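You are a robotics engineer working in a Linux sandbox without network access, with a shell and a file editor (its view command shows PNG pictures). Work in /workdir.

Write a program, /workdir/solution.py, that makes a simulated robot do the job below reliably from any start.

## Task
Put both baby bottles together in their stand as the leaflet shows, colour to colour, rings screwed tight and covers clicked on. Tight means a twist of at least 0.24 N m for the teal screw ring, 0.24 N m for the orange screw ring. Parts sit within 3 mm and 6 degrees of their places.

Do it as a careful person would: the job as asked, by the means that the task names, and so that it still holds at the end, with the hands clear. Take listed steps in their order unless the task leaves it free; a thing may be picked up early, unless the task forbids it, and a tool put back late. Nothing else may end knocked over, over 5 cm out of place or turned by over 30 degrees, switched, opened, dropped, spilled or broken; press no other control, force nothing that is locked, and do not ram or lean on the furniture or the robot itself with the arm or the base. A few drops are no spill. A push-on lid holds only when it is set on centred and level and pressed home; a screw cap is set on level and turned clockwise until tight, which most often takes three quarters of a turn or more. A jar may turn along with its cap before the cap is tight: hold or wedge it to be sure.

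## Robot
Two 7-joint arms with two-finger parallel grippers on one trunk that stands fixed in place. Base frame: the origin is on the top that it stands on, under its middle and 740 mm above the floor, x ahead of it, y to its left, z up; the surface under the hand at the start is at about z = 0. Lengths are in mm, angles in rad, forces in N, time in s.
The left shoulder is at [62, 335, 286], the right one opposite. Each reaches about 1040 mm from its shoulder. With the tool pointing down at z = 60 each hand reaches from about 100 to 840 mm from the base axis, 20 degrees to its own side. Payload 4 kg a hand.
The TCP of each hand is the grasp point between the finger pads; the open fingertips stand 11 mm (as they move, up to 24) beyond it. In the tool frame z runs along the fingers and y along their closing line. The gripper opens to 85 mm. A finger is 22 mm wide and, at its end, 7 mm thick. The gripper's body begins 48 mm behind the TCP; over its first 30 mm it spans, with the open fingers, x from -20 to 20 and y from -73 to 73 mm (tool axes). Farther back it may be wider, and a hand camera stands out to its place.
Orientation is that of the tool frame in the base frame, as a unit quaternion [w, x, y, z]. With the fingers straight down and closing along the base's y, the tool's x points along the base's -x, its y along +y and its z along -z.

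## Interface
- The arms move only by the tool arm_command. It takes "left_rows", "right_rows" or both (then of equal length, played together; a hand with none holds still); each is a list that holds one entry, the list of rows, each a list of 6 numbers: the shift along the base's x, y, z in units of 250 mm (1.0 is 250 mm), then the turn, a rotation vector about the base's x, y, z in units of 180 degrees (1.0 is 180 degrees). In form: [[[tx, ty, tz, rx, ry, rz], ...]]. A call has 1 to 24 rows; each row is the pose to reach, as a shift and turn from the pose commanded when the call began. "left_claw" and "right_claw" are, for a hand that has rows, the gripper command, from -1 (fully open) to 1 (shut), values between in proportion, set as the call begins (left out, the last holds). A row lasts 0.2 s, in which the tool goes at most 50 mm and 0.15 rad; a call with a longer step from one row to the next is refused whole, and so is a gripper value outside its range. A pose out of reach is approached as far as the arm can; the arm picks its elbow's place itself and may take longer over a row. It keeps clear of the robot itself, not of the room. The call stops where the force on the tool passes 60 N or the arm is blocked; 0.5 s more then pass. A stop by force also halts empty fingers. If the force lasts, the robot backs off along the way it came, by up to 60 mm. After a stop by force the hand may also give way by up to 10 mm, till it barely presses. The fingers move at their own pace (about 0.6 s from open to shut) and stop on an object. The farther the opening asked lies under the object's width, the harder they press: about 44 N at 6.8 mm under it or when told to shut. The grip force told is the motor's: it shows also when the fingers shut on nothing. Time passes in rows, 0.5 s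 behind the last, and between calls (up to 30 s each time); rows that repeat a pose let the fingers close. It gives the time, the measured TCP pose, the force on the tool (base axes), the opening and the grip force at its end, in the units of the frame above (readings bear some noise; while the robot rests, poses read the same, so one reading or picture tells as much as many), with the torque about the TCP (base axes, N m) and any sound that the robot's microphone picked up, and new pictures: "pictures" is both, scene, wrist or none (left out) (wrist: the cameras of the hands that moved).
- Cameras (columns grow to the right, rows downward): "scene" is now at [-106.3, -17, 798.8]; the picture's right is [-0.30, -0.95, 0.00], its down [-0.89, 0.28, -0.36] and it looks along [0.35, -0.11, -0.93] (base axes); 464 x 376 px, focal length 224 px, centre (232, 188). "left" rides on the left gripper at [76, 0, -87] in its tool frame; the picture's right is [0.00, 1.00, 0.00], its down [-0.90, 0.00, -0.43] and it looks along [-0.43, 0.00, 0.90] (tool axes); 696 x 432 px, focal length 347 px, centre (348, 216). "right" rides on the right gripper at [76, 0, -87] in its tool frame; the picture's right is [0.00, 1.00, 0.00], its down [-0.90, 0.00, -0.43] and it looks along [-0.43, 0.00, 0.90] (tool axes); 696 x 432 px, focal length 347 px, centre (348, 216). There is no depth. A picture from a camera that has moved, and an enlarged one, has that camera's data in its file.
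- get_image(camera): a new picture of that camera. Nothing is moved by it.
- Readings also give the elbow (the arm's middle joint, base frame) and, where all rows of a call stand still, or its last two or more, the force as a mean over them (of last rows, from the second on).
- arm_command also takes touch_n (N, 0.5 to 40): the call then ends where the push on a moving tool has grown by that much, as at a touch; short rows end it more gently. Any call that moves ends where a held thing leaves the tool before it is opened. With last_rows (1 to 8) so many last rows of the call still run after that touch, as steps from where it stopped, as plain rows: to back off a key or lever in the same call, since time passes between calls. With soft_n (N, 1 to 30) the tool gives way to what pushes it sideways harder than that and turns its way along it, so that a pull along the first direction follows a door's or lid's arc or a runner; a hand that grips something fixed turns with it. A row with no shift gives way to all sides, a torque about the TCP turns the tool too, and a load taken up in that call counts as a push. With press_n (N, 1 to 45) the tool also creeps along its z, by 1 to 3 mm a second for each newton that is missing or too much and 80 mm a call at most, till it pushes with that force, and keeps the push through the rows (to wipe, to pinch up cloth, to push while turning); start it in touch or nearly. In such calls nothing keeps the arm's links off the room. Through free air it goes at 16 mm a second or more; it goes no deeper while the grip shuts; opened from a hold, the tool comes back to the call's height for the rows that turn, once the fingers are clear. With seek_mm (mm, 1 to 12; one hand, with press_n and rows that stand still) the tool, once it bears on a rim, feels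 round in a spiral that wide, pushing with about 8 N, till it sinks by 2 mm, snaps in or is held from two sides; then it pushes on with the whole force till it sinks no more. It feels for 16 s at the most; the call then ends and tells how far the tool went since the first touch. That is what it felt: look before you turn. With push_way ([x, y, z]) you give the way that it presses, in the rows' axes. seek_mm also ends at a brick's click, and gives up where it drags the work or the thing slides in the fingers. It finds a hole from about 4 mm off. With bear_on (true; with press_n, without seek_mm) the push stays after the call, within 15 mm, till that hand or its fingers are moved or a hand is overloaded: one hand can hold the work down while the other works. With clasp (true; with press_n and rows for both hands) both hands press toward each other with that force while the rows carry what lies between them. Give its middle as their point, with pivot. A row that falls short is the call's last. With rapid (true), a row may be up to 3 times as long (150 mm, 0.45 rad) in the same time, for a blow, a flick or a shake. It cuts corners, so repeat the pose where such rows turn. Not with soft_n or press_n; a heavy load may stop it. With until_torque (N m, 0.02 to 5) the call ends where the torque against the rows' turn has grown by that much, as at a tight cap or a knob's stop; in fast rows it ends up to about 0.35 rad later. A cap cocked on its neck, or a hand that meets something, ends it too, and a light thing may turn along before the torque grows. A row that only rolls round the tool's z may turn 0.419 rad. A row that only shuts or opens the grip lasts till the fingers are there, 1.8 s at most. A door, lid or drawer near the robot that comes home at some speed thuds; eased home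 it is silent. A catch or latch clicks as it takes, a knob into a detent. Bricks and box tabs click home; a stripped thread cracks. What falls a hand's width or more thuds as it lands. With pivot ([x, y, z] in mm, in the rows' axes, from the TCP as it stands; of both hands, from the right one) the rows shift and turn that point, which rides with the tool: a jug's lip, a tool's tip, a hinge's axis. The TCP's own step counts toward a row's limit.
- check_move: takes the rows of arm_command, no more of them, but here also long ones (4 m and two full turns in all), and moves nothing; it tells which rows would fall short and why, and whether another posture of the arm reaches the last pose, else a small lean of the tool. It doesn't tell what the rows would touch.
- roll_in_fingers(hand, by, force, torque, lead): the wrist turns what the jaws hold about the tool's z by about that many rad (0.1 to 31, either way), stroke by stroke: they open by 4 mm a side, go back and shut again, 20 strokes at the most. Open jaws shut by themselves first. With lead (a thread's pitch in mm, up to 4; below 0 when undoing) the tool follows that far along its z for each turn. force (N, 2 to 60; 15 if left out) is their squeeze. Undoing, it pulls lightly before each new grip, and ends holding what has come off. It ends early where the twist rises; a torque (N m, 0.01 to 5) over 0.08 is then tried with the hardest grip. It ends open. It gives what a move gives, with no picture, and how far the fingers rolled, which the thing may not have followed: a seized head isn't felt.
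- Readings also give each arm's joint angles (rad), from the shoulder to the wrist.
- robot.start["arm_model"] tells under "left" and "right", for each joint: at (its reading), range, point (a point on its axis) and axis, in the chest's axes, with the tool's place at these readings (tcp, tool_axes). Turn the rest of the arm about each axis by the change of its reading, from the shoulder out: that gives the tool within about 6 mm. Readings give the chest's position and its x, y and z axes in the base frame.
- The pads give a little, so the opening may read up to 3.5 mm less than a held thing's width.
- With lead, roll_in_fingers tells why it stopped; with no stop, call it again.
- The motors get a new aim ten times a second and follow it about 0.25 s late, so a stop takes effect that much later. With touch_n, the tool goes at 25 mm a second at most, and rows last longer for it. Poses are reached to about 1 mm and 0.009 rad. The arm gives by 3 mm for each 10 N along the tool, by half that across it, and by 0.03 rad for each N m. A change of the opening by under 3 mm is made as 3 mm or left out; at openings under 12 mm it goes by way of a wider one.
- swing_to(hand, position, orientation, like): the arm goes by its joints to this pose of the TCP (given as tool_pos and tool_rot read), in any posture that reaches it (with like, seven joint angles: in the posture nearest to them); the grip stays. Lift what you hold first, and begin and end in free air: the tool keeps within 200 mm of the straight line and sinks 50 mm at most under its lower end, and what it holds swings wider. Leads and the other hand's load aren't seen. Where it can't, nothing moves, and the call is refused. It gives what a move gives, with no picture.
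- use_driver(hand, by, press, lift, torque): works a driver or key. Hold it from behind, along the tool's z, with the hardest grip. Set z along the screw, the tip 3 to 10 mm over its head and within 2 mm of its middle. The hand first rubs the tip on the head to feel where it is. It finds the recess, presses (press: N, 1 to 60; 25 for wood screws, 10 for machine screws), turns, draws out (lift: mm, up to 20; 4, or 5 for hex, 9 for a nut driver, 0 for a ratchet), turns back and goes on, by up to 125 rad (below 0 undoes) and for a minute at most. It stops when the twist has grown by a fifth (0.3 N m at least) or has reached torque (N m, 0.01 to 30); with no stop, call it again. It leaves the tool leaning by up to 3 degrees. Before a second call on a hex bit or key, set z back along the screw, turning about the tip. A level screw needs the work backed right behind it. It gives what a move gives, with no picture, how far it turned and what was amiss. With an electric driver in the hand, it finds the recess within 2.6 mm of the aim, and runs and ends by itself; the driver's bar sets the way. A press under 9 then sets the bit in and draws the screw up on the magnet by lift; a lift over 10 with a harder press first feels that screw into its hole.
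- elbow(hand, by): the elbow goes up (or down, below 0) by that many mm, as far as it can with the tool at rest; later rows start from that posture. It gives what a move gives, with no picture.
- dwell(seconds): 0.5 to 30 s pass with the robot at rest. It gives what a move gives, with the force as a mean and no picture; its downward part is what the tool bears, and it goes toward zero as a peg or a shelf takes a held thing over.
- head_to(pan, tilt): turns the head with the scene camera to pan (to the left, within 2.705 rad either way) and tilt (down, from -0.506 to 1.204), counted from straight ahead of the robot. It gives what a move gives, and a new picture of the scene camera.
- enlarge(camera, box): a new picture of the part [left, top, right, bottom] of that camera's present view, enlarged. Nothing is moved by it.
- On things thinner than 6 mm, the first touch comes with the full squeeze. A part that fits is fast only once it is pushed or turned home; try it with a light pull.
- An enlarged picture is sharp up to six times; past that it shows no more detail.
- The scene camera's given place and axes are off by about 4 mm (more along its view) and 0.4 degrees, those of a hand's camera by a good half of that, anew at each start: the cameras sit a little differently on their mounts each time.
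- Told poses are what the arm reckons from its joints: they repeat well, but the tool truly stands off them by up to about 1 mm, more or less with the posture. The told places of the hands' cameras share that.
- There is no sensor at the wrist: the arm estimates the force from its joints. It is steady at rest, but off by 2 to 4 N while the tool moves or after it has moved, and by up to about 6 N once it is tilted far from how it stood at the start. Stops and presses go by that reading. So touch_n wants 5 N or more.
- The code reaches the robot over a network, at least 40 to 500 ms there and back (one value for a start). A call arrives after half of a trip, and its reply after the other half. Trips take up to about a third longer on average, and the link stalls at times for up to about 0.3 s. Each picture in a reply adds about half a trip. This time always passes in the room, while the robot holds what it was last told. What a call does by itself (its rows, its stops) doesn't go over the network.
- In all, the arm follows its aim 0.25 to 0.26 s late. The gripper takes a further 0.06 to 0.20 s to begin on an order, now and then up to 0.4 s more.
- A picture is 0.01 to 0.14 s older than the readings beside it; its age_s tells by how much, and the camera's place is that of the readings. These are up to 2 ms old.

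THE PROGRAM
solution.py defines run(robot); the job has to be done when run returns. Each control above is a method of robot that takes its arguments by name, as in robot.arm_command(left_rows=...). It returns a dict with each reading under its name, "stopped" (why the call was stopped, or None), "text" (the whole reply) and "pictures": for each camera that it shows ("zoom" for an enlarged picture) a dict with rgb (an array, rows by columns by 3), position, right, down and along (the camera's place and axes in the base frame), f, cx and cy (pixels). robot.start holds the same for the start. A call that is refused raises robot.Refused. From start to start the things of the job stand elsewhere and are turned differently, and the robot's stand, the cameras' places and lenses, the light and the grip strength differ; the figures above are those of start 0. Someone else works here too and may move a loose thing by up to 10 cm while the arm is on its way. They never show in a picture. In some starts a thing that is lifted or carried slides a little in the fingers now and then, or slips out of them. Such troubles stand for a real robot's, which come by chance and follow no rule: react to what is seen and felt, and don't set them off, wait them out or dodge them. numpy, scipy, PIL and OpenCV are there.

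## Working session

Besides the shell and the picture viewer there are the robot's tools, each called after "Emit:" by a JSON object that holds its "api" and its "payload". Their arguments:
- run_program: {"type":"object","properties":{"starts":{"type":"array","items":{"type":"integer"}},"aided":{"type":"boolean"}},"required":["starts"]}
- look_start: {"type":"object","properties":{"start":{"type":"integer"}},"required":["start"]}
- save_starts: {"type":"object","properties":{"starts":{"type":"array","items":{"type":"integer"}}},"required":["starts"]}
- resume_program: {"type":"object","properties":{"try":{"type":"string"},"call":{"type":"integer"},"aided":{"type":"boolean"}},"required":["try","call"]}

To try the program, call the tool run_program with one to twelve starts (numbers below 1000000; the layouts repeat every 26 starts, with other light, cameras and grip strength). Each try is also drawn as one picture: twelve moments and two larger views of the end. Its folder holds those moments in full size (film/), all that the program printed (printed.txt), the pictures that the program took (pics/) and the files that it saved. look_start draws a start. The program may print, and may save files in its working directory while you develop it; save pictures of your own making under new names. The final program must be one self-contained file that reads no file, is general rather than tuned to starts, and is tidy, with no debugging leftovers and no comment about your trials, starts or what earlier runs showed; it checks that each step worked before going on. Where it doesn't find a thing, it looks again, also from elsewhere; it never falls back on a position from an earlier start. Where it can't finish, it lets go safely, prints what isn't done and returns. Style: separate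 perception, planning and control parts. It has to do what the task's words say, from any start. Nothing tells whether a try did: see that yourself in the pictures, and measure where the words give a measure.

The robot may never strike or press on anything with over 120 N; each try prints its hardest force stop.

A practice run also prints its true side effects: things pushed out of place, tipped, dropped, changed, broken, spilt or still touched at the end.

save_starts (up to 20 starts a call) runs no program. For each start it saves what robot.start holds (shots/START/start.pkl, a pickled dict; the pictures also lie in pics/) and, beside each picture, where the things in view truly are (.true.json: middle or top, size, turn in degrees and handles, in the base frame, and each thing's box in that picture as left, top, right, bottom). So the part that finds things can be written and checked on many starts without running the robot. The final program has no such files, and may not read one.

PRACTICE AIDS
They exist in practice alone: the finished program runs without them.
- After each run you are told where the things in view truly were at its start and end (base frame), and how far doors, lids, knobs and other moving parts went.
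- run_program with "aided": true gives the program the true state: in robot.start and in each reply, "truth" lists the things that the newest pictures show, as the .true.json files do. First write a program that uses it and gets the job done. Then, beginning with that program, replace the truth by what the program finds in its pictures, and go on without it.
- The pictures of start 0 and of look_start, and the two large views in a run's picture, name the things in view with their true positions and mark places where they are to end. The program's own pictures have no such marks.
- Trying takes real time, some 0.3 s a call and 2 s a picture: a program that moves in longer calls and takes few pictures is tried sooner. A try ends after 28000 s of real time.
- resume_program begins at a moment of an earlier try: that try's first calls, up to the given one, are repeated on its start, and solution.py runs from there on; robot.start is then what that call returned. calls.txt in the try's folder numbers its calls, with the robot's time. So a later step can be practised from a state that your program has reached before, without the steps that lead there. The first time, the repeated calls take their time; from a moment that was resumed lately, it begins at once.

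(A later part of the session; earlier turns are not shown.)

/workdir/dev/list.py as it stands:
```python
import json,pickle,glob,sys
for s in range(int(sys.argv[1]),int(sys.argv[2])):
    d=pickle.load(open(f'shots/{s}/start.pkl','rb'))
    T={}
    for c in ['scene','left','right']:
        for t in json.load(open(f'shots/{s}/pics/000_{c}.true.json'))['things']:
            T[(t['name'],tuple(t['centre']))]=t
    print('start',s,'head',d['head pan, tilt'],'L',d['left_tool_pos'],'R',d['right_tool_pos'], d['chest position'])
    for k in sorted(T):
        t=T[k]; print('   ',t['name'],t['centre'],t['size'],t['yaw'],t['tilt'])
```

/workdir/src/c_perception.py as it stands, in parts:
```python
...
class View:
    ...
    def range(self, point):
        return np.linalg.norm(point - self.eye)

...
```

```bash
cd /workdir; cat src/f_job.py
```

```text
# ======================================================================================================================
# The job
# ======================================================================================================================

TIGHT = 0.24  # N m
ATTEMPTS = 8


def aimed(tool, hold, goal):
    """The tool pose, turned as little as need be, that brings a held part's origin and axis to those of the goal."""
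    rot = rot_between((tool @ hold)[:3, 2], goal[:3, 2]) @ tool[:3, :3]
    return frame(goal[:3, 3] - rot @ hold[:3, 3], rot)


class Job:
    def __init__(self, robot):
        self.link, self.world = Link(robot), World()
        self.eyes = Eyes(self.world)
        chest = robot.start["chest position"]
        arms = {side: ArmModel(joints, chest) for side, joints in robot.start["arm_model"].items()}
        self.hands = {side: Hand(self.link, side, arm) for side, arm in arms.items()}
        self.planner = Planner(arms, self.world, lambda side: self.hands[side].joints)
        self.vain_searches = 0

    def run(self):
        if self.attempt(self.survey):
            self.assemble()
        for holder in self.world.all("holder"):
            self.attempt(self.slide_home, holder)
        for hand in self.hands.values():
            self.recover(hand)
            self.attempt(self.park, hand)
        left = [f"the {kind} of the {well} bottle" for kind, well in self.world.open_steps()]
        print("Not done: " + ", ".join(left) if left else "Both bottles are put together.")

    def report(self, text):
        print(f"{self.link.readings['clock']:.0f} s: {text}")

    def attempt(self, action, *arguments):
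        try:
            action(*arguments)
            return True
        except Exception as trouble:
            if not isinstance(trouble, Trouble): DEBUG('CRASH', __import__('traceback').format_exc())
            self.report(trouble)
            return False

    def assemble(self):
        tried = []
        while (steps := self.world.open_steps()) and tried.count(steps[0]) < ATTEMPTS and self.vain_searches < 2:
            tried.append(steps[0])
            if not self.attempt(self.step, *steps[0]):
                self.world.upset = True
                for hand in self.hands.values():
                    self.recover(hand)

    def step(self, kind, well):
        self.search(kind, well)
        part = next((thing for thing in self.world.mounted(well) if thing.kind == kind), None)
        if not part or not self.seated(part):
            part = self.bring(kind, well, part)
        if kind == "ring":
            if part.pose[2, 3] > RING_TIGHT + 2:
                self.screw(part)
            self.tighten(part)
        if kind == "cover":
            self.click(part)
        part.done = True
        self.report(f"the {kind} of the {well} bottle is in place")

    # ---- Looking

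    def robot_pieces(self, hands=True):
        arms = [hand.arm.pieces(hand.joints) for hand in self.hands.values()]
        return MAST_PIECES + [piece for arm in arms for piece in (arm if hands else arm[:-4])]

    def look(self, hand):
        """A view from a hand's camera, in which the hand's load is measured anew."""
        picture = self.link.picture(hand.side)
        view = self.eyes.hand_view(picture, self.robot_pieces(hands=False), hand.side, hand.pose, hand.width)
        if hand.load:
            hand.load.pose = hand.pose @ hand.hold
            if not hand.grips or not self.eyes.in_hand(view, hand.load, hand.pose, hand.width):
                raise Trouble(f"the {hand.load} has slipped in or out of the {hand.side} hand")
            hand.hold = np.linalg.inv(hand.pose) @ hand.load.pose
        return view

    def overview(self):
        """Goes over the table with the head's camera. Gives its view."""
        for hand in self.hands.values():
            self.park(hand)
        view = View(self.link.picture("scene"), self.robot_pieces())
        if not self.world.all("stand"):
            self.eyes.room(view)
        tiles = [self.link.picture("scene", window) for window in windows(view, self.world.table)]
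        view = View(mosaic(tiles), view.robot)
        self.eyes.review(view)
        return view

    def look_at(self, place, views=None):
        """Looks at a place with a hand's camera. The view is added to those given, and taken from another side."""
        views = [] if views is None else views
        lookout = self.planner.lookout(place, [view.eye for view in views])
        if lookout:
            self.go(self.hands[lookout[0]], lookout[1])
            views.append(self.look(self.hands[lookout[0]]))
            self.eyes.review(views[-1])

    def all_over(self, start):
        """Places that cover the table, the nearest to a start first."""
        places = apply(self.world.table.pose, box((-450, -150, 150, 450), (-260, 0, 260), (0,)))
        return sorted(places, key=lambda place: np.linalg.norm(place - start))

    def survey(self):
        self.eyes.room(View(self.link.readings["pictures"]["scene"], self.robot_pieces()))
        self.overview()
        for place in self.all_over(500 * X):
            if self.world.missing():
                self.attempt(self.look_at, place)
        for hand in self.hands.values():
            any(self.attempt(self.calibrate, hand, *option) for option in self.planner.roll_overs(hand.side))
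        self.attempt(self.search)
        self.search("stand")
        self.look_at(self.world.all("stand")[0].middle())

    def calibrate(self, hand, thing, postures):
        views, tools = [], []
        for q in postures:
            self.go(hand, q)
            views.append(self.look(hand))
            tools.append(hand.pose)
        self.eyes.review(views[0])
        if not self.eyes.calibrate(hand.side, thing, views, tools):
            raise Trouble(f"the {hand.side} camera's views of the {thing} do not agree")

    def search(self, kind=None, well=None):
        """Seeks what is missing where it was last. What a step needs is also sought where the head's camera shows its
        colour, and then everywhere."""
        def needed(thing):
            wanted = thing.kind == kind and thing.colour in (None, well) and not self.world.loose(kind, well)
            return wanted or thing.kind == "stand" or kind is None

        def places(thing):
            yield thing.middle()
            if needed(thing):
                top = TableMap(self.overview(), self.world.table, self.world.things)
                yield from top.spots(model(thing.kind, thing.colour))[:4]
                yield from self.all_over(thing.middle())

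        sought = []
        while missing := [thing for thing in self.world.missing() if sought.count(thing) <= 2 * needed(thing)]:
            sought.append(thing := min(missing, key=lambda thing: thing.kind != "stand"))
            if not any(self.examine(thing, place) for place in places(thing)) and needed(thing):
                self.vain_searches += 1
                raise Trouble(f"the {thing} is not to be found")
        if any(map(needed, self.world.missing())):
            raise Trouble("things keep going missing")

    def examine(self, thing, place):
        """Seeks a lost thing round a place from three sides, and once more where its colour showed."""
        for _ in range(2):
            views = []
            for _ in range(3):
                if place is not None and thing in self.world.lost:
                    self.attempt(self.look_at, place, views)
            sought = thing in self.world.lost and thing.kind in ORDER and len(views) > 1
            place = self.eyes.examine(views, thing, place) if sought else None
        return thing not in self.world.lost

    def check_stand(self, hand, well):
        """Measures a well and what it holds from where a hand is."""
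        if not self.eyes.on_stand(self.look(hand), well):
            raise Trouble(f"the stand or the top of its {well} bottle is not where it was")

    # ---- Moving about

    def travel(self, hand, q):
        space = self.planner.space(hand.side)
        way = space.path(hand.joints, q, hand.balls(), self.planner.rng)
        if not way:
            raise Trouble(f"no free path for the {hand.side} arm")
        for posture in way:
            hand.swing(posture)

    def park(self, hand):
        rest = self.planner.rest(hand.side)
        if np.abs(hand.joints - rest).max() > 0.15:
            self.travel(hand, rest)

    def go(self, hand, q):
        """Travels to a posture once the other arm is out of the way."""
        self.park(self.hands[self.planner.other(hand.side)])
        self.travel(hand, q)

    def clear_way(self, hand, goal, close):
        """Whether the tool can go straight to the goal."""
        space = self.planner.space(hand.side, close=close)
        return np.isfinite(space.track(hand.joints[None], hand.pose[None], goal[None], hand_balls(hand.width))[1][0])

    def withdraw(self, hand):
        """Takes a hand and its load out from among the things, straight up or back along its fingers."""
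        balls = hand.balls()
        rise = min(130, 170 - (apply(hand.pose, balls[:, :3])[:, 2] - balls[:, 3]).min())
        goals = np.array([moved(hand.pose, rise * Z), moved(hand.pose, 0.75 * rise * Z), moved(hand.pose, rise / 2 * Z),
                          backed(hand.pose, 60), moved(hand.pose, rise / 4 * Z)])
        q, miss = hand.arm.follow(np.tile(hand.joints, (len(goals), 1)), goals, 8)
        clear = self.planner.space(hand.side, close=self.world.things).spare(q, hand_balls(hand.width)) > 0
        if rise > 20:
            hand.glide(goals[np.argmax(2 * ((miss < 2) & (hand.arm.room(q) > 0.03)) + clear)], step=15)

    def recover(self, hand):
        """Frees a hand after trouble: what it still holds goes back on the table."""
        for _ in range(3):
            if hand.load and hand.grips:
                self.attempt(self.withdraw, hand)
                self.attempt(self.put_down, hand)
        if hand.load and hand.grips:
            self.attempt(hand.glide, moved(hand.pose, -hand.pose[2, 3] * Z), 10, 6)
        if hand.load or hand.width < 60:
            if hand.load:
                hand.load.pose = hand.pose @ hand.hold
                self.world.lose(hand.load)
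            hand.load = None
            self.attempt(hand.grip, min(85, hand.width + 16))
        self.attempt(self.withdraw, hand)

    # ---- Taking and setting down

    def bring(self, kind, well, part=None):
        """Mounts a part, by way of a handier place on the table if no one grasp will do."""
        for _ in range(6):
            self.search(kind, well)
            candidates = [part] if part and part.well else self.world.loose(kind, well)
            grasps = [(self.planner.direct(thing, well), thing) for thing in candidates]
            direct = sorted((pair for pair in grasps if pair[0]), key=lambda pair: pair[0].cost)
            grasp, thing = direct[0] if direct else (self.planner.relay(candidates[0], well), candidates[0])
            if not grasp:
                grasp, thing = self.planner.free_up(thing, well) or (None, thing)
            if not grasp:
                self.planner.failed.clear()
                self.doubt(thing)
                raise Trouble(f"no way to take the {thing}")
            hand = self.hands[grasp.side]
            DEBUG('plan', thing, thing.middle().round(), thing.pose[:3, 2].round(2), grasp.side, grasp.key[2:], grasp.shove)
            if self.take(hand, thing, grasp):
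                if direct and hand.width < grasp.squeeze + 10 and self.mount(hand, well):
                    return thing
                self.put_down(hand, well)
        raise Trouble(f"the {kind} has not reached its place yet")

    def take(self, hand, part, grasp):
        """Grips and lifts a part. Gives False, with nothing touched, if it is not as the grasp was planned for."""
        planned = part.pose @ grasp.tool
        self.planner.failed.add(grasp.key)
        hand.grip(grasp.opening)
        self.go(hand, grasp.posture)
        for stand_off in (HOVER / 2, 0):
            view = self.look(hand)
            seen = part in self.eyes.review(view) or (part.well and self.eyes.set_on(view, part))
            tool = part.pose @ grasp.tool
            elsewhere = np.abs(tool - planned)[:3, :3].max() > 0.3 or distance(tool, planned) > (30 if stand_off else 8)
            if seen and elsewhere and not self.world.upset:
                self.planner.failed.discard(grasp.key)
            if not seen or elsewhere or not self.clear_way(hand, tool, [part] + self.world.mounted(part.well or "")):
                DEBUG('take off', part, seen, elsewhere)
                self.doubt(part)
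                hand.glide(backed(hand.pose, 0 if stand_off else HOVER / 2))
                return False
            planned = tool
            if hand.glide(backed(tool, stand_off), step=20 if stand_off else 5, touch=None if stand_off else 9):
                self.doubt(part)
                raise Trouble(f"the hand met something on its way to the {part}")
        hand.settle(tool)
        if grasp.shove is not None:
            part.home = part.pose[:3, 3] if part.home is None else part.home
            hand.grip(grasp.squeeze)
            hand.glide(moved(tool, grasp.shove), step=4, touch=9)
            hand.grip(grasp.opening)
            part.pose, part.doubt = moved(part.pose, (hand.pose - tool)[:3, 3] * (1, 1, 0)), UNKNOWN
            hand.glide(backed(hand.pose, HOVER), step=15)
            self.doubt(part)
            self.eyes.review(self.look(hand))
            return False
        hand.grip(grasp.squeeze)
        if part.well and hand.width > grasp.squeeze + 10:
            hand.grip(85)
            self.world.lose(part)
            raise Trouble(f"the fingers closed on more than the {part}")
        if not hand.grips:
            self.doubt(part)
            raise Trouble(f"the fingers missed the {part}")
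        hand.load, hand.hold, part.well = part, grasp.hold, None
        self.world.things.remove(part)
        self.planner.failed.discard(grasp.key)
        self.link.heard.clear()
        hand.glide(moved(hand.pose, grasp.lift * Z), step=15)
        self.look(hand)
        return True

    def mount(self, hand, well):
        """Sets the held part on its bottle. Gives False, still holding it, if it cannot be done with this hold."""
        part, entry = hand.load, FITTINGS[hand.load.kind].entry

        def aim(height):
            """The tool pose that holds the part so high over its seat, or no lower than where it is let go."""
            seat = self.world.seat(part.kind, well)
            lowest = distance(release_pose(seat, part.kind, hand.hold), seat)
            return aimed(hand.pose, hand.hold, moved(seat, max(height, lowest) * Z))

        for _ in range(3):
            tools, costs, looks = self.planner.mountings(hand.side, part, hand.hold, well)
            if not len(tools):
                return False
            best = np.argmin(costs + self.planner.effort(hand.side, looks))
            self.go(hand, looks[best])
            self.check_stand(hand, well)
            if distance(aim(0), tools[best]) < 25 and self.clear_way(hand, aim(entry + 12), self.world.mounted(well)):
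                break
        else:
            return False
        if not any(self.lower(hand, well, aim) for _ in range(2)):
            return False
        self.let_go(hand)
        part.pose, part.well, part.doubt = self.world.seat(part.kind, well), well, 1.5**2 * np.eye(2)
        hand.glide(moved(hand.pose, 35 * Z), step=15)
        if not self.eyes.set_on(self.look(hand), part):
            self.world.lose(part)
        hand.glide(moved(hand.pose, 25 * Z), step=20)
        if not self.seated(part):
            raise Trouble(f"the {part} does not sit right")
        return True

    def lower(self, hand, well, aim):
        """Lowers the held part onto its seat, with looks on the way. Where it is blocked, lifts it and gives False."""
        part, fit = hand.load, FITTINGS[hand.load.kind]

        def sinks():
            hand.glide(moved(aim(0), -0.7 * Z), step=5 if part.kind == "vent" else 3, touch=6)
            DEBUG('lower', part, (hand.pose - aim(0))[:3, 3].round(1), hand.reading('ft_force'), hand.width, hand.reading('grip_force'))
            return hand.pose[2, 3] < aim(0)[2, 3] + 4

        for height in (fit.entry + 12, min(fit.entry + 6, 24))[:1 if part.kind == "vent" else 2]:
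            if hand.glide(aim(height), step=15 if height > fit.entry else 5, touch=9 if height < fit.entry else None):
                break
            self.check_stand(hand, well)
            hand.settle(aim(height))
        else:
            if sinks():
                return True
            if part.kind in SOFT and hand.pose[2, 3] < aim(14)[2, 3]:
                hand.grip(fit.width - 0.6)  # squeezed out of round, it jams
                if sinks():
                    return True
                hand.grip(fit.squeeze)
        hand.glide(moved(hand.pose, (aim(fit.entry + 12) - hand.pose)[2, 3] * Z), step=10)
        return False

    def put_down(self, hand, well=None):
        part = hand.load
        found = well and self.planner.set_down(hand.side, part, hand.hold, well)
        found = found or self.planner.set_down(hand.side, part, hand.hold)
        if not found:
            raise Trouble(f"no place to set the {part} down")
        tool, posture = found
        goal = tool @ hand.hold
        self.go(hand, posture)
        self.eyes.review(self.look(hand))
        tool = aimed(hand.pose, hand.hold, goal)
        hand.glide(moved(tool, 42 * Z))
        if not self.clear_way(hand, moved(tool, 3 * Z), []):
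            raise Trouble(f"the place for the {part} is not clear")
        hand.glide(tool, step=5, touch=6)
        self.let_go(hand)
        part.pose, part.doubt = resting(part.kind, part.pose), UNKNOWN
        hand.glide(moved(hand.pose, 42 * Z), step=15)
        hand.glide(backed(hand.pose, HOVER))
        self.doubt(part)
        self.eyes.review(self.look(hand))

    def doubt(self, part):
        """Has a loose part looked at from all sides before it is taken again, if it may have tipped."""
        if self.world.upset and part.kind in ORDER and part in self.world.things and not part.well:
            self.world.lose(part)

    def slide_home(self, thing):
        grasp = thing.home is not None and self.planner.slide(thing, thing.home - thing.pose[:3, 3])
        if grasp:
            self.take(self.hands[grasp.side], thing, grasp)

    def let_go(self, hand):
        hand.load.pose = hand.pose @ hand.hold
        hand.grip(max(hand.width, FITTINGS[hand.load.kind].width) + 14)
        self.world.things.append(hand.load)
        hand.load = None

    def seated(self, part):
        """Whether a part, as last seen, sits on what lies under it."""
        if not part.well:
            return False
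        under = [thing for thing in self.world.mounted(part.well) if ORDER.index(thing.kind) < ORDER.index(part.kind)]
        centre = under[-1].pose[:3, 3] if under else self.world.well_place(part.well)
        height = part.pose[2, 3] - FITTINGS[part.kind].seat
        return np.linalg.norm((part.middle() - centre)[:2]) < 4 and tilt_of(part.pose) < 0.12 and -8 < height < 4

    # ---- Screwing and clicking

    def come_over(self, part, height, width, opening, leans=(0,)):
        """Brings a hand straight above a mounted part. Gives the hand, and its pose with the tips at the height."""
        for _ in range(3):
            options = self.planner.from_above(part, height, width, opening, leans)[:30]
            if not options:
                break
            if part.kind == "ring":
                rolls = [sum(self.planner.free_roll(side, q, part.well)) for side, _, q in options]
                options = [option for option, roll in zip(options, rolls) if roll > 0.8 * max(rolls)]
            side, tool, q = options[0]
            hand, before = self.hands[side], part.pose
            hand.grip(max(opening, 64))
            self.go(hand, q)
            self.check_stand(hand, part.well)
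            if distance(part.pose, before) < 15:
                return hand, moved(tool, (part.pose - before)[:3, 3])
        raise Trouble(f"no hand can come over the {part}")

    def roll(self, hand, angle, place):
        """Turns an open hand clockwise about the vertical, and brings it upright to the place."""
        heading = np.arctan2(-hand.pose[1, 0], -hand.pose[0, 0])
        for share in np.linspace(0, 1, int(abs(angle) / 2.8) + 2)[1:]:
            hand.glide(frame(place) @ turn(Z, heading - share * angle) @ DOWN)

    def screw(self, ring):
        """Runs a ring down its thread, stroke by stroke, with the fingertips pressing on its ledge."""
        hand, tool = self.come_over(ring, RING_LEDGE, 48.4, 64)
        if hand.glide(moved(tool, 4 * Z), step=5, touch=9):
            raise Trouble("the hand met something on its way to the ring")
        start, turned, sunk = ring.pose[2, 3], 0.0, 0.0
        needed = (start - RING_TIGHT) / LEAD + 1.5
        while turned < needed or (turned < 18 and ring.pose[2, 3] > RING_TIGHT + 1):
            back, forth = self.planner.free_roll(hand.side, hand.joints, ring.well)
            if back + forth < 0.5:
                raise Trouble("no room to turn the ring")
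            place = tool[:3, 3] + (ring.pose[2, 3] - start) * Z
            stroke = min(back + forth, max(2, needed - turned + 0.1))
            self.roll(hand, -back, place + 4 * Z)
            self.roll(hand, 0, place + 1.5 * Z)
            hand.grip(0)
            if not 44 < hand.width < 56:
                raise Trouble("the fingers missed the ring")
            stopped, height, count = hand.press(10), hand.pose[2, 3], int(stroke) + 1
            for _ in range(count):
                if not stopped:
                    stopped = hand.screw(stroke / count, 10 if turned < 2.5 else 20, place)
                    turned += stroke / count
            sunk += height - hand.pose[2, 3]
            ring.pose = frame([*ring.pose[:2, 3], np.clip(start - min(sunk, turned * LEAD), RING_TIGHT, start)])
            DEBUG('stroke', round(turned, 1), round(sunk, 1), round(height - place[2], 1), hand.width)
            hand.grip(62)
            hand.ease_off(20)
            if stopped:
                raise Trouble(stopped)
        self.withdraw(hand)
        if ring.pose[2, 3] > RING_TIGHT + 2:
            raise Trouble(f"the {ring} has not run down its thread")

    @contextmanager
    def around(self, reach, thing):
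        """Has a hand stand open round a mounted thing, and takes it out again afterwards."""
        hand, before = self.hands[reach.side], thing.pose[:3, 3]
        hand.grip(70)
        self.travel(hand, reach.outside)
        self.check_stand(hand, thing.well)
        if np.linalg.norm(thing.pose[:3, 3] - before) > 10:
            raise Trouble("the stand has been moved")
        far, near, tool = moved(np.array(reach.poses), (thing.pose[:3, 3] - before) * (1, 1, 0))
        try:
            hand.glide(near, step=20)
            if hand.glide(tool, step=5, touch=9):
                raise Trouble(f"the hand met something on its way to the {thing}")
            hand.settle(tool)
            yield hand
        finally:
            hand.grip(70)
            hand.glide(near, step=15)
            hand.glide(far)
            self.park(hand)

    def tighten(self, ring):
        """Twists a ring while the other hand holds the bottle and measures the twist."""
        bottle = self.world.mounted(ring.well)[0]
        reaches = self.planner.twisting(bottle, ring)
        if not reaches:
            raise Trouble(f"no way to hold the {bottle} and twist its ring")
        self.park(self.hands[reaches[1].side])
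        with self.around(reaches[0], bottle) as holder:
            holder.grip(30)
            with self.around(reaches[1], ring) as turner:
                start, idle = turner.pose, holder.torque(4)
                for stroke in range(6):
                    turner.grip(0)
                    if not (holder.grips and turner.grips):
                        raise Trouble(f"the hands missed the {bottle} or its ring")
                    for _ in range(4):
                        if turner.twist(SWEEP / 4, ring.pose[:3, 3]) or holder.torque(3) - idle > 2.2 * TIGHT:
                            break
                        DEBUG('   step', Rotation.from_matrix(turner.pose[:3, :3] @ start[:3, :3].T).as_rotvec().round(3), (turner.pose - start)[:3, 3].round(1), round(-holder.reading('torque')[2] - idle, 2), holder.width, turner.width)
                    twist = holder.torque(8) - idle
                    DEBUG('twist', round(twist, 2), round(idle, 2), holder.reading('torque'), turner.reading('torque'), holder.reading('grip_force'), turner.reading('grip_force'), holder.width, turner.width)
                    if twist > (1.7 if stroke < 3 else 1.4) * TIGHT:
                        return self.report(f"the {ring} took a twist of {twist:.2f} N m")
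                    turner.grip(66)
                    turner.settle(start)
        ring.pose = moved(ring.pose, 3 * Z)
        raise Trouble(f"the {ring} took only {twist:.2f} N m")

    def click(self, cover):
        """Presses a cover home with the shut fingers. Its snap and the height of its top tell that it is on."""
        hand, tool = self.come_over(cover, 47, 0, 0, (0, 0.25, 0.5))
        hand.grip(0)
        hand.glide(moved(tool, 10 * Z), step=20)
        hand.glide(moved(tool, -5 * Z), step=3, touch=6)
        hand.press(25, rows=8)
        top = cover.pose[2, 3] + 47 + (hand.pose - tool)[2, 3]
        hand.ease_off(25)
        self.withdraw(hand)
        DEBUG('click', top, self.link.heard)
        snapped = any("snap" in sound for sound in self.link.heard)
        if top > FITTINGS["cover"].seat + 47 + (3.5 if snapped else 1.5):
            cover.pose = frame([*cover.pose[:2, 3], top - 47])
            raise Trouble(f"the {cover} has not clicked home")


def run(robot):
    Job(robot).run()
```

```bash
cd /workdir; ls runs/042_start283/pics | grep png | tr '\n' ' '; echo; awk '$2>780 && $2<1000' runs/042_start283/calls.txt | grep get_image | tr '\n' ';'
python - <<'E'
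import cv2,numpy as np
L=[('280','574_left'),('280','567_right'),('280','531_left'),('280','210_left'),('282','543_left'),('282','539_left'),('282','508_left'),('282','193_right')]
ims=[]
for s,n in L:
    im=cv2.imread(f'/workdir/runs/042_start{s}/pics/{n}.png')[20:400,138:558]
    im=np.clip(im*(110/im.mean()),0,255).astype(np.uint8)
    cv2.putText(im,s+' '+n,(3,16),0,0.6,(0,255,255),2); ims.append(im)
cv2.imwrite('/workdir/view/v.png',np.vstack([np.hstack(ims[i:i+4]) for i in range(0,len(ims),4)]))
E
```

```text
000_left.png 000_right.png 000_scene.png 006_scene.png 007_zoom.png 008_zoom.png 009_zoom.png 010_zoom.png 011_zoom.png 012_zoom.png 013_zoom.png 014_zoom.png 015_zoom.png 019_right.png 026_left.png 028_left.png 035_right.png 041_left.png 044_left.png 047_left.png 050_left.png 057_right.png 060_right.png 063_right.png 065_right.png 069_right.png 071_right.png 077_right.png 079_right.png 082_right.png 085_right.png 090_right.png 099_left.png 105_left.png 107_left.png 115_left.png 118_left.png 121_left.png 125_left.png 130_left.png 136_left.png 142_left.png 146_left.png 152_right.png 155_right.png 158_right.png 164_right.png 168_right.png 170_right.png 174_right.png 181_right.png 189_left.png 191_left.png 199_left.png 202_left.png 204_left.png 211_left.png 216_left.png 223_right.png 229_left.png 231_left.png 234_left.png 239_right.png 242_right.png 246_scene.png 247_zoom.png 248_zoom.png 249_zoom.png 250_zoom.png 251_zoom.png 252_zoom.png 253_zoom.png 254_zoom.png 255_zoom.png 258_right.png 260_right.png 266_left.png 268_left.png 273_right.png 276_right.png 280_right.png 283_right.png 288_left.png 291_left.png 296_right.png 302_left.png 304_left.png 309_right.png 314_left.png 318_left.png 323_right.png 326_right.png 332_left.png 337_right.png 343_left.png 346_left.png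 349_left.png 355_right.png 360_left.png 365_right.png 371_left.png 373_left.png 378_left.png 383_left.png 388_right.png 393_left.png 399_right.png 401_right.png 403_right.png 405_right.png 409_right.png 411_right.png 416_right.png 421_right.png 424_right.png 427_right.png 436_left.png 441_right.png 445_right.png 451_right.png 453_right.png 460_right.png 464_right.png 466_right.png 472_right.png 480_left.png 483_left.png 490_left.png 492_left.png 494_left.png 498_left.png 504_left.png 509_left.png 511_left.png 519_left.png 521_left.png 523_left.png 527_left.png 535_left.png 541_left.png 543_left.png 550_left.png 552_left.png 554_left.png 557_left.png 562_left.png 566_left.png 600_left.png 610_right.png 650_left.png 652_left.png 659_left.png 662_left.png 664_left.png 666_left.png 672_left.png 676_left.png 716_right.png 724_left.png 763_right.png 765_right.png 772_right.png 775_right.png 777_right.png 781_right.png 787_right.png 791_right.png 801_right.png 803_right.png 809_right.png 811_right.png 813_right.png 817_right.png 824_right.png 831_left.png 
360 791.5 s get_image;362 793.2 s get_image;367 802.8 s get_image;372 811.7 s get_image;375 815.8 s get_image;378 819.8 s get_image;386 837.7 s get_image;391 847.5 s get_image;395 856.9 s get_image;401 875.2 s get_image;403 877.0 s get_image;409 887.1 s get_image;413 895.7 s get_image;415 898.0 s get_image;421 908.6 s get_image;429 926.0 s get_image;431 927.8 s get_image;438 938.6 s get_image;440 940.8 s get_image;442 943.2 s get_image;446 947.2 s get_image;452 955.7 s get_image;457 962.7 s get_image;459 964.5 s get_image;466 975.1 s get_image;468 977.3 s get_image;470 979.8 s get_image;474 983.8 s get_image;482 995.0 s get_image;
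```

View /workdir/view/v.png

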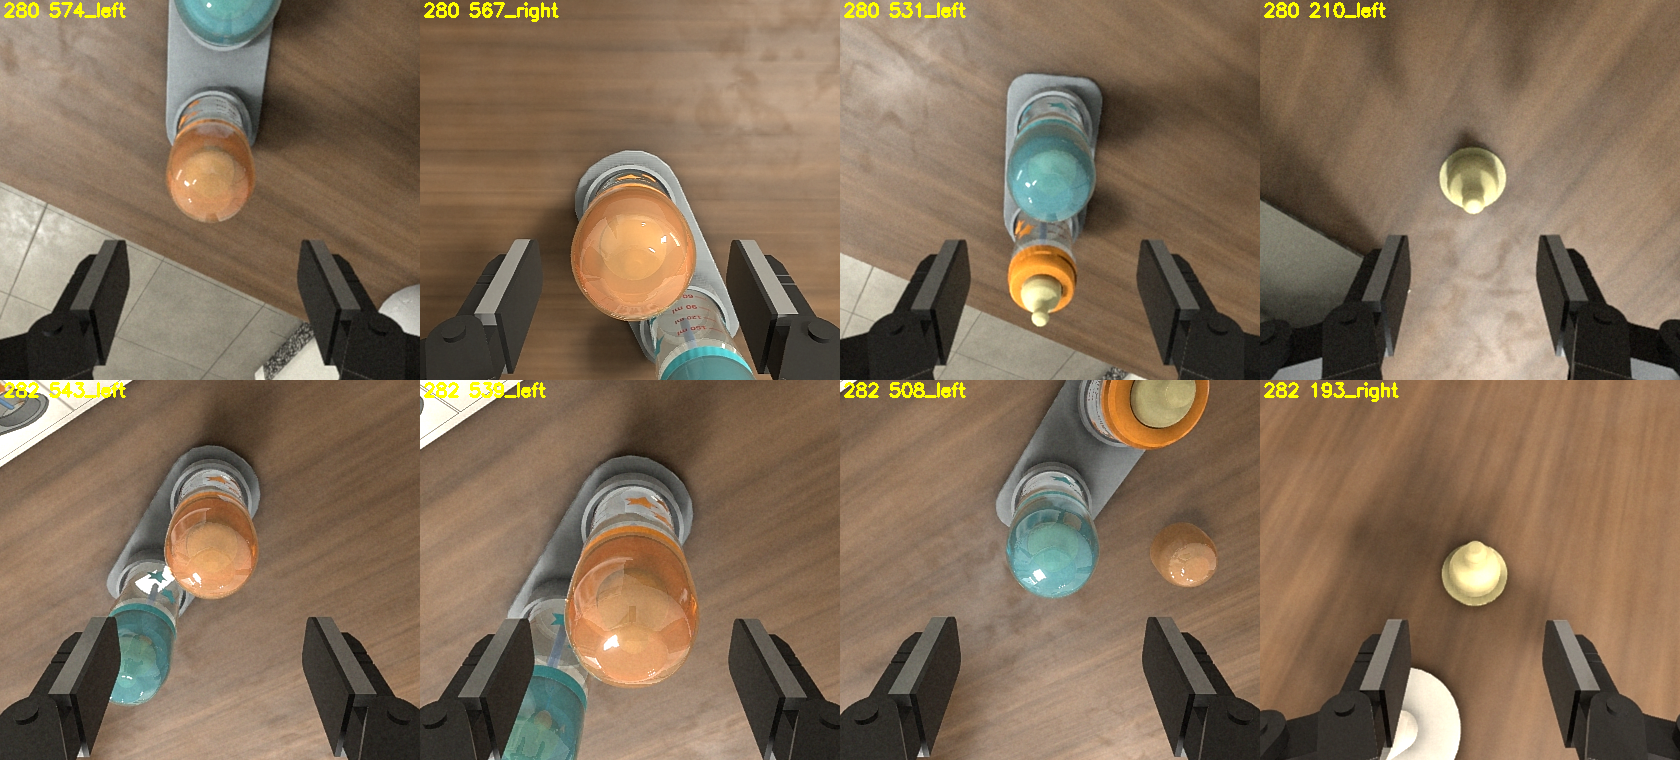

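```bash
cd /workdir; python - <<'E'
import cv2,numpy as np
L=['216_left','223_right','229_left','234_left','242_right','388_right','399_right','405_right','409_right','411_right','416_right','421_right','424_right','427_right','436_left','441_right','445_right','451_right','453_right','464_right','466_right','472_right','504_left','716_right','724_left']
ims=[]
for n in L:
    im=cv2.imread(f'/workdir/runs/042_start283/pics/{n}.png')
    im=cv2.resize(im,(400,248),interpolation=cv2.INTER_AREA)
    im=np.clip(im*(110/im.mean()),0,255).astype(np.uint8)
    cv2.putText(im,n,(3,16),0,0.6,(0,255,255),2); ims.append(im)
while len(ims)%5: ims.append(ims[0]*0)
cv2.imwrite('/workdir/view/v.png',np.vstack([np.hstack(ims[i:i+5]) for i in range(0,len(ims),5)]))
E
```

```text
(no output)
```

View /workdir/view/v.png

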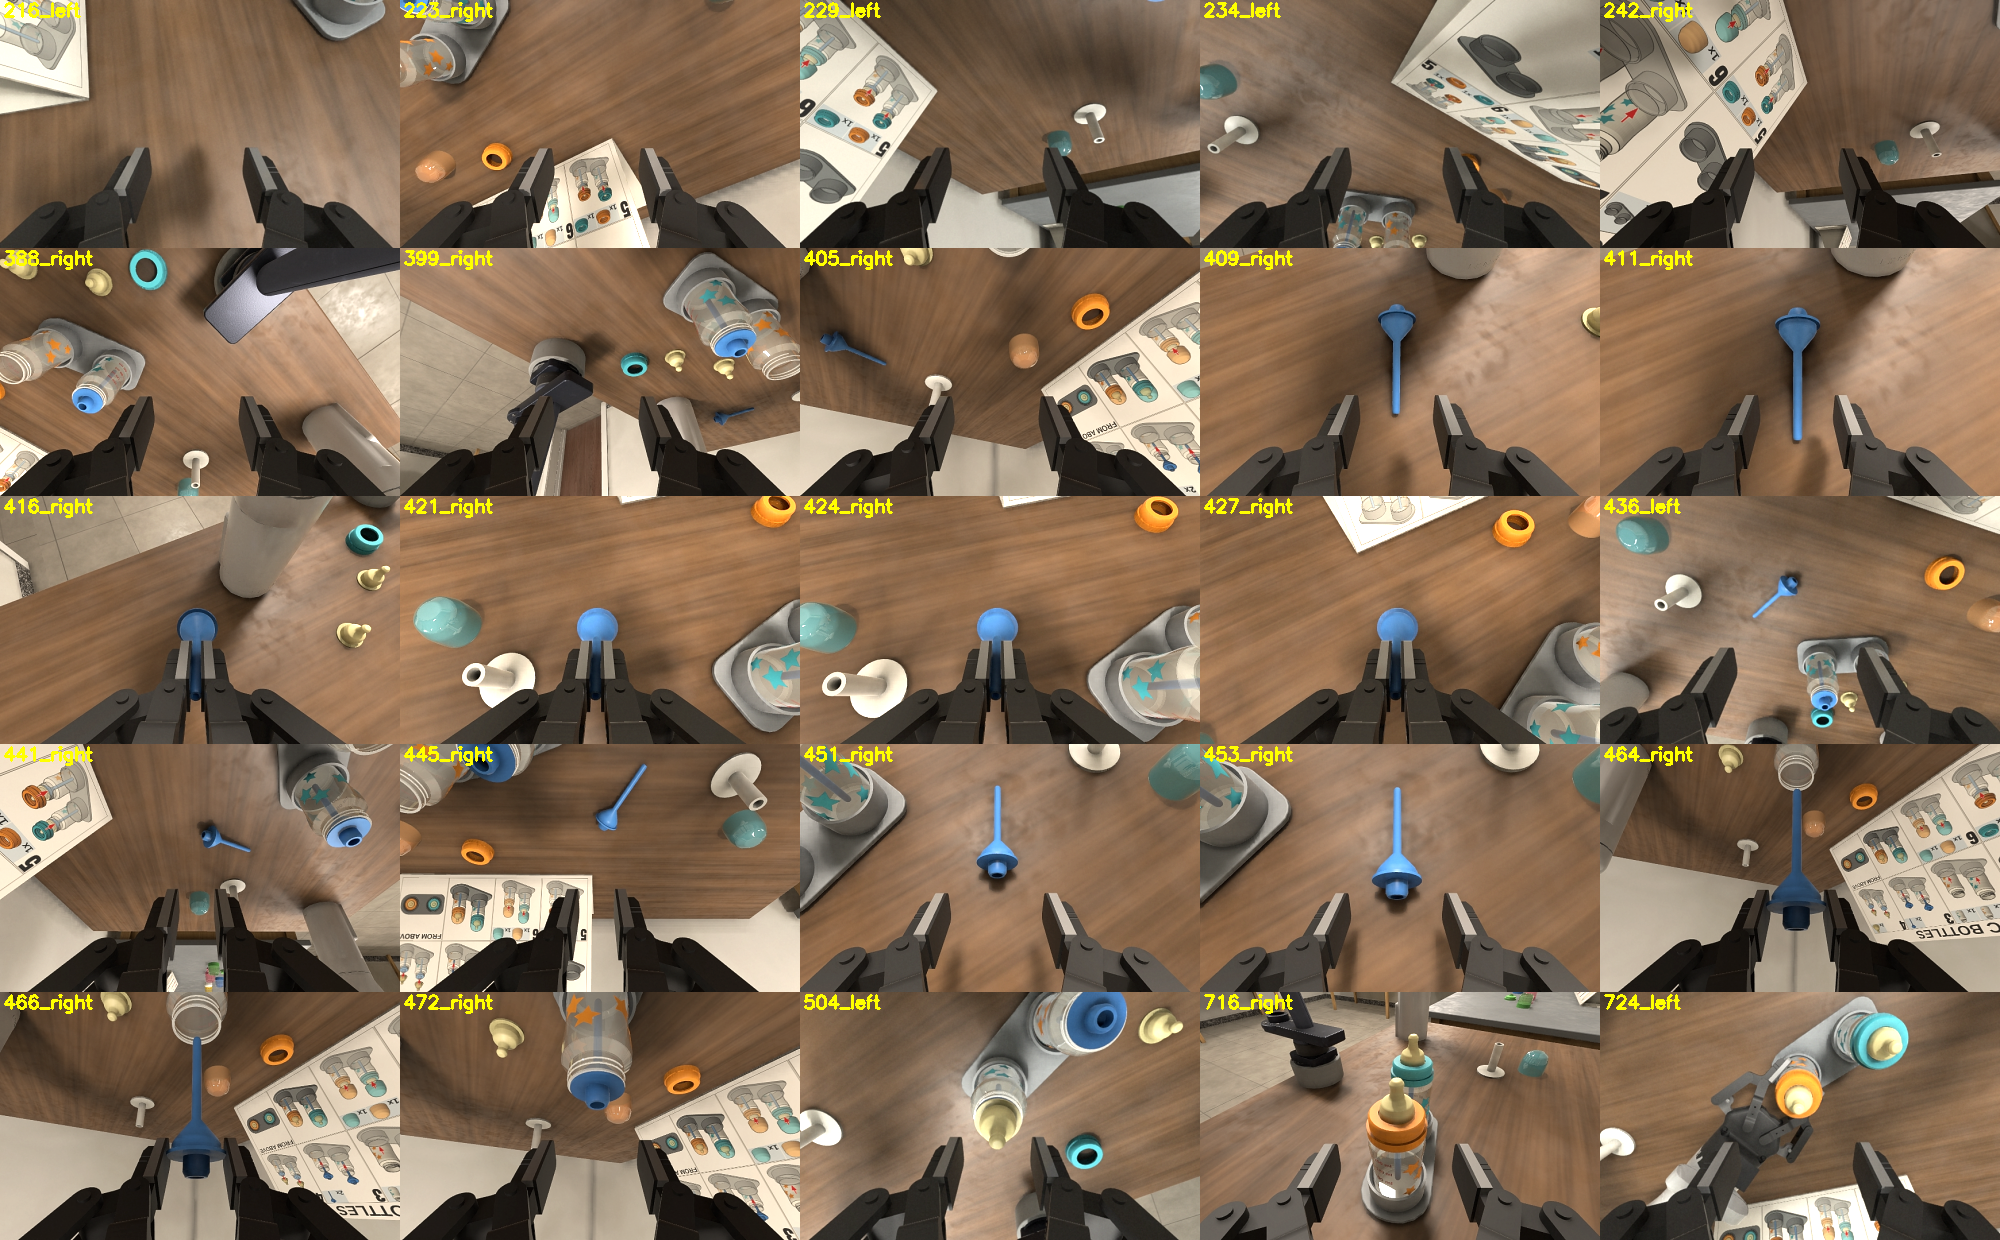

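```bash
cd /workdir; python dev/list.py 23 24 2>&1 | head -30; python - <<'E'
import cv2,numpy as np
L=['000_scene','006_scene','019_right','026_left','028_left','035_right','041_left','044_left','047_left','050_left','057_right','060_right','063_right','065_right','189_left','191_left']
ims=[]
for n in L:
    im=cv2.imread(f'/workdir/runs/042_start283/pics/{n}.png')
    im=cv2.resize(im,(480,300),interpolation=cv2.INTER_AREA)
    im=np.clip(im*(110/im.mean()),0,255).astype(np.uint8)
    cv2.putText(im,n,(3,16),0,0.6,(0,255,255),2); ims.append(im)
while len(ims)%4: ims.append(ims[0]*0)
cv2.imwrite('/workdir/view/v.png',np.vstack([np.hstack(ims[i:i+4]) for i in range(0,len(ims),4)]))
E
```

```text
start 23 head [-0.278, 1.119] L [376.1, 11.7, 246.0] R [499.7, -459.0, 303.9] [-0.0, 0.1, 285.6]
    bottle leaflet [639.0, -200.0, 133.0] [420.0, 193.0, 265.0] -90.0 0
    bottle stand [269.0, -101.0, 17.0] [180.0, 84.0, 34.0] -71.0 0
    bottle teat [160.0, -157.0, 18.0] [38.0, 38.0, 36.0] 80.0 0
    bottle teat [219.0, -249.0, 18.0] [38.0, 38.0, 36.0] 122.0 0
    orange bottle cover [424.0, -315.0, 24.0] [54.0, 54.0, 47.0] 17.0 0
    orange screw ring [468.0, -203.0, 10.0] [53.0, 53.0, 20.0] 40.0 0
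    orange star bottle [161.0, -335.0, 53.0] [54.0, 54.0, 106.0] 53.0 0
    teal bottle cover [404.0, 261.0, 24.0] [54.0, 54.0, 47.0] -71.0 0
    teal screw ring [94.0, -113.0, 10.0] [53.0, 53.0, 20.0] -5.0 0
    teal star bottle [414.0, -105.0, 53.0] [54.0, 54.0, 106.0] -156.0 0
    tube holder [325.0, -510.0, 33.0] [60.0, 60.0, 66.0] 180.0 0
    tube holder [325.0, 210.0, 33.0] [60.0, 60.0, 66.0] 180.0 0
    vent tube [432.0, 16.0, 12.0] [38.0, 38.0, 106.0] 169.0 80
```

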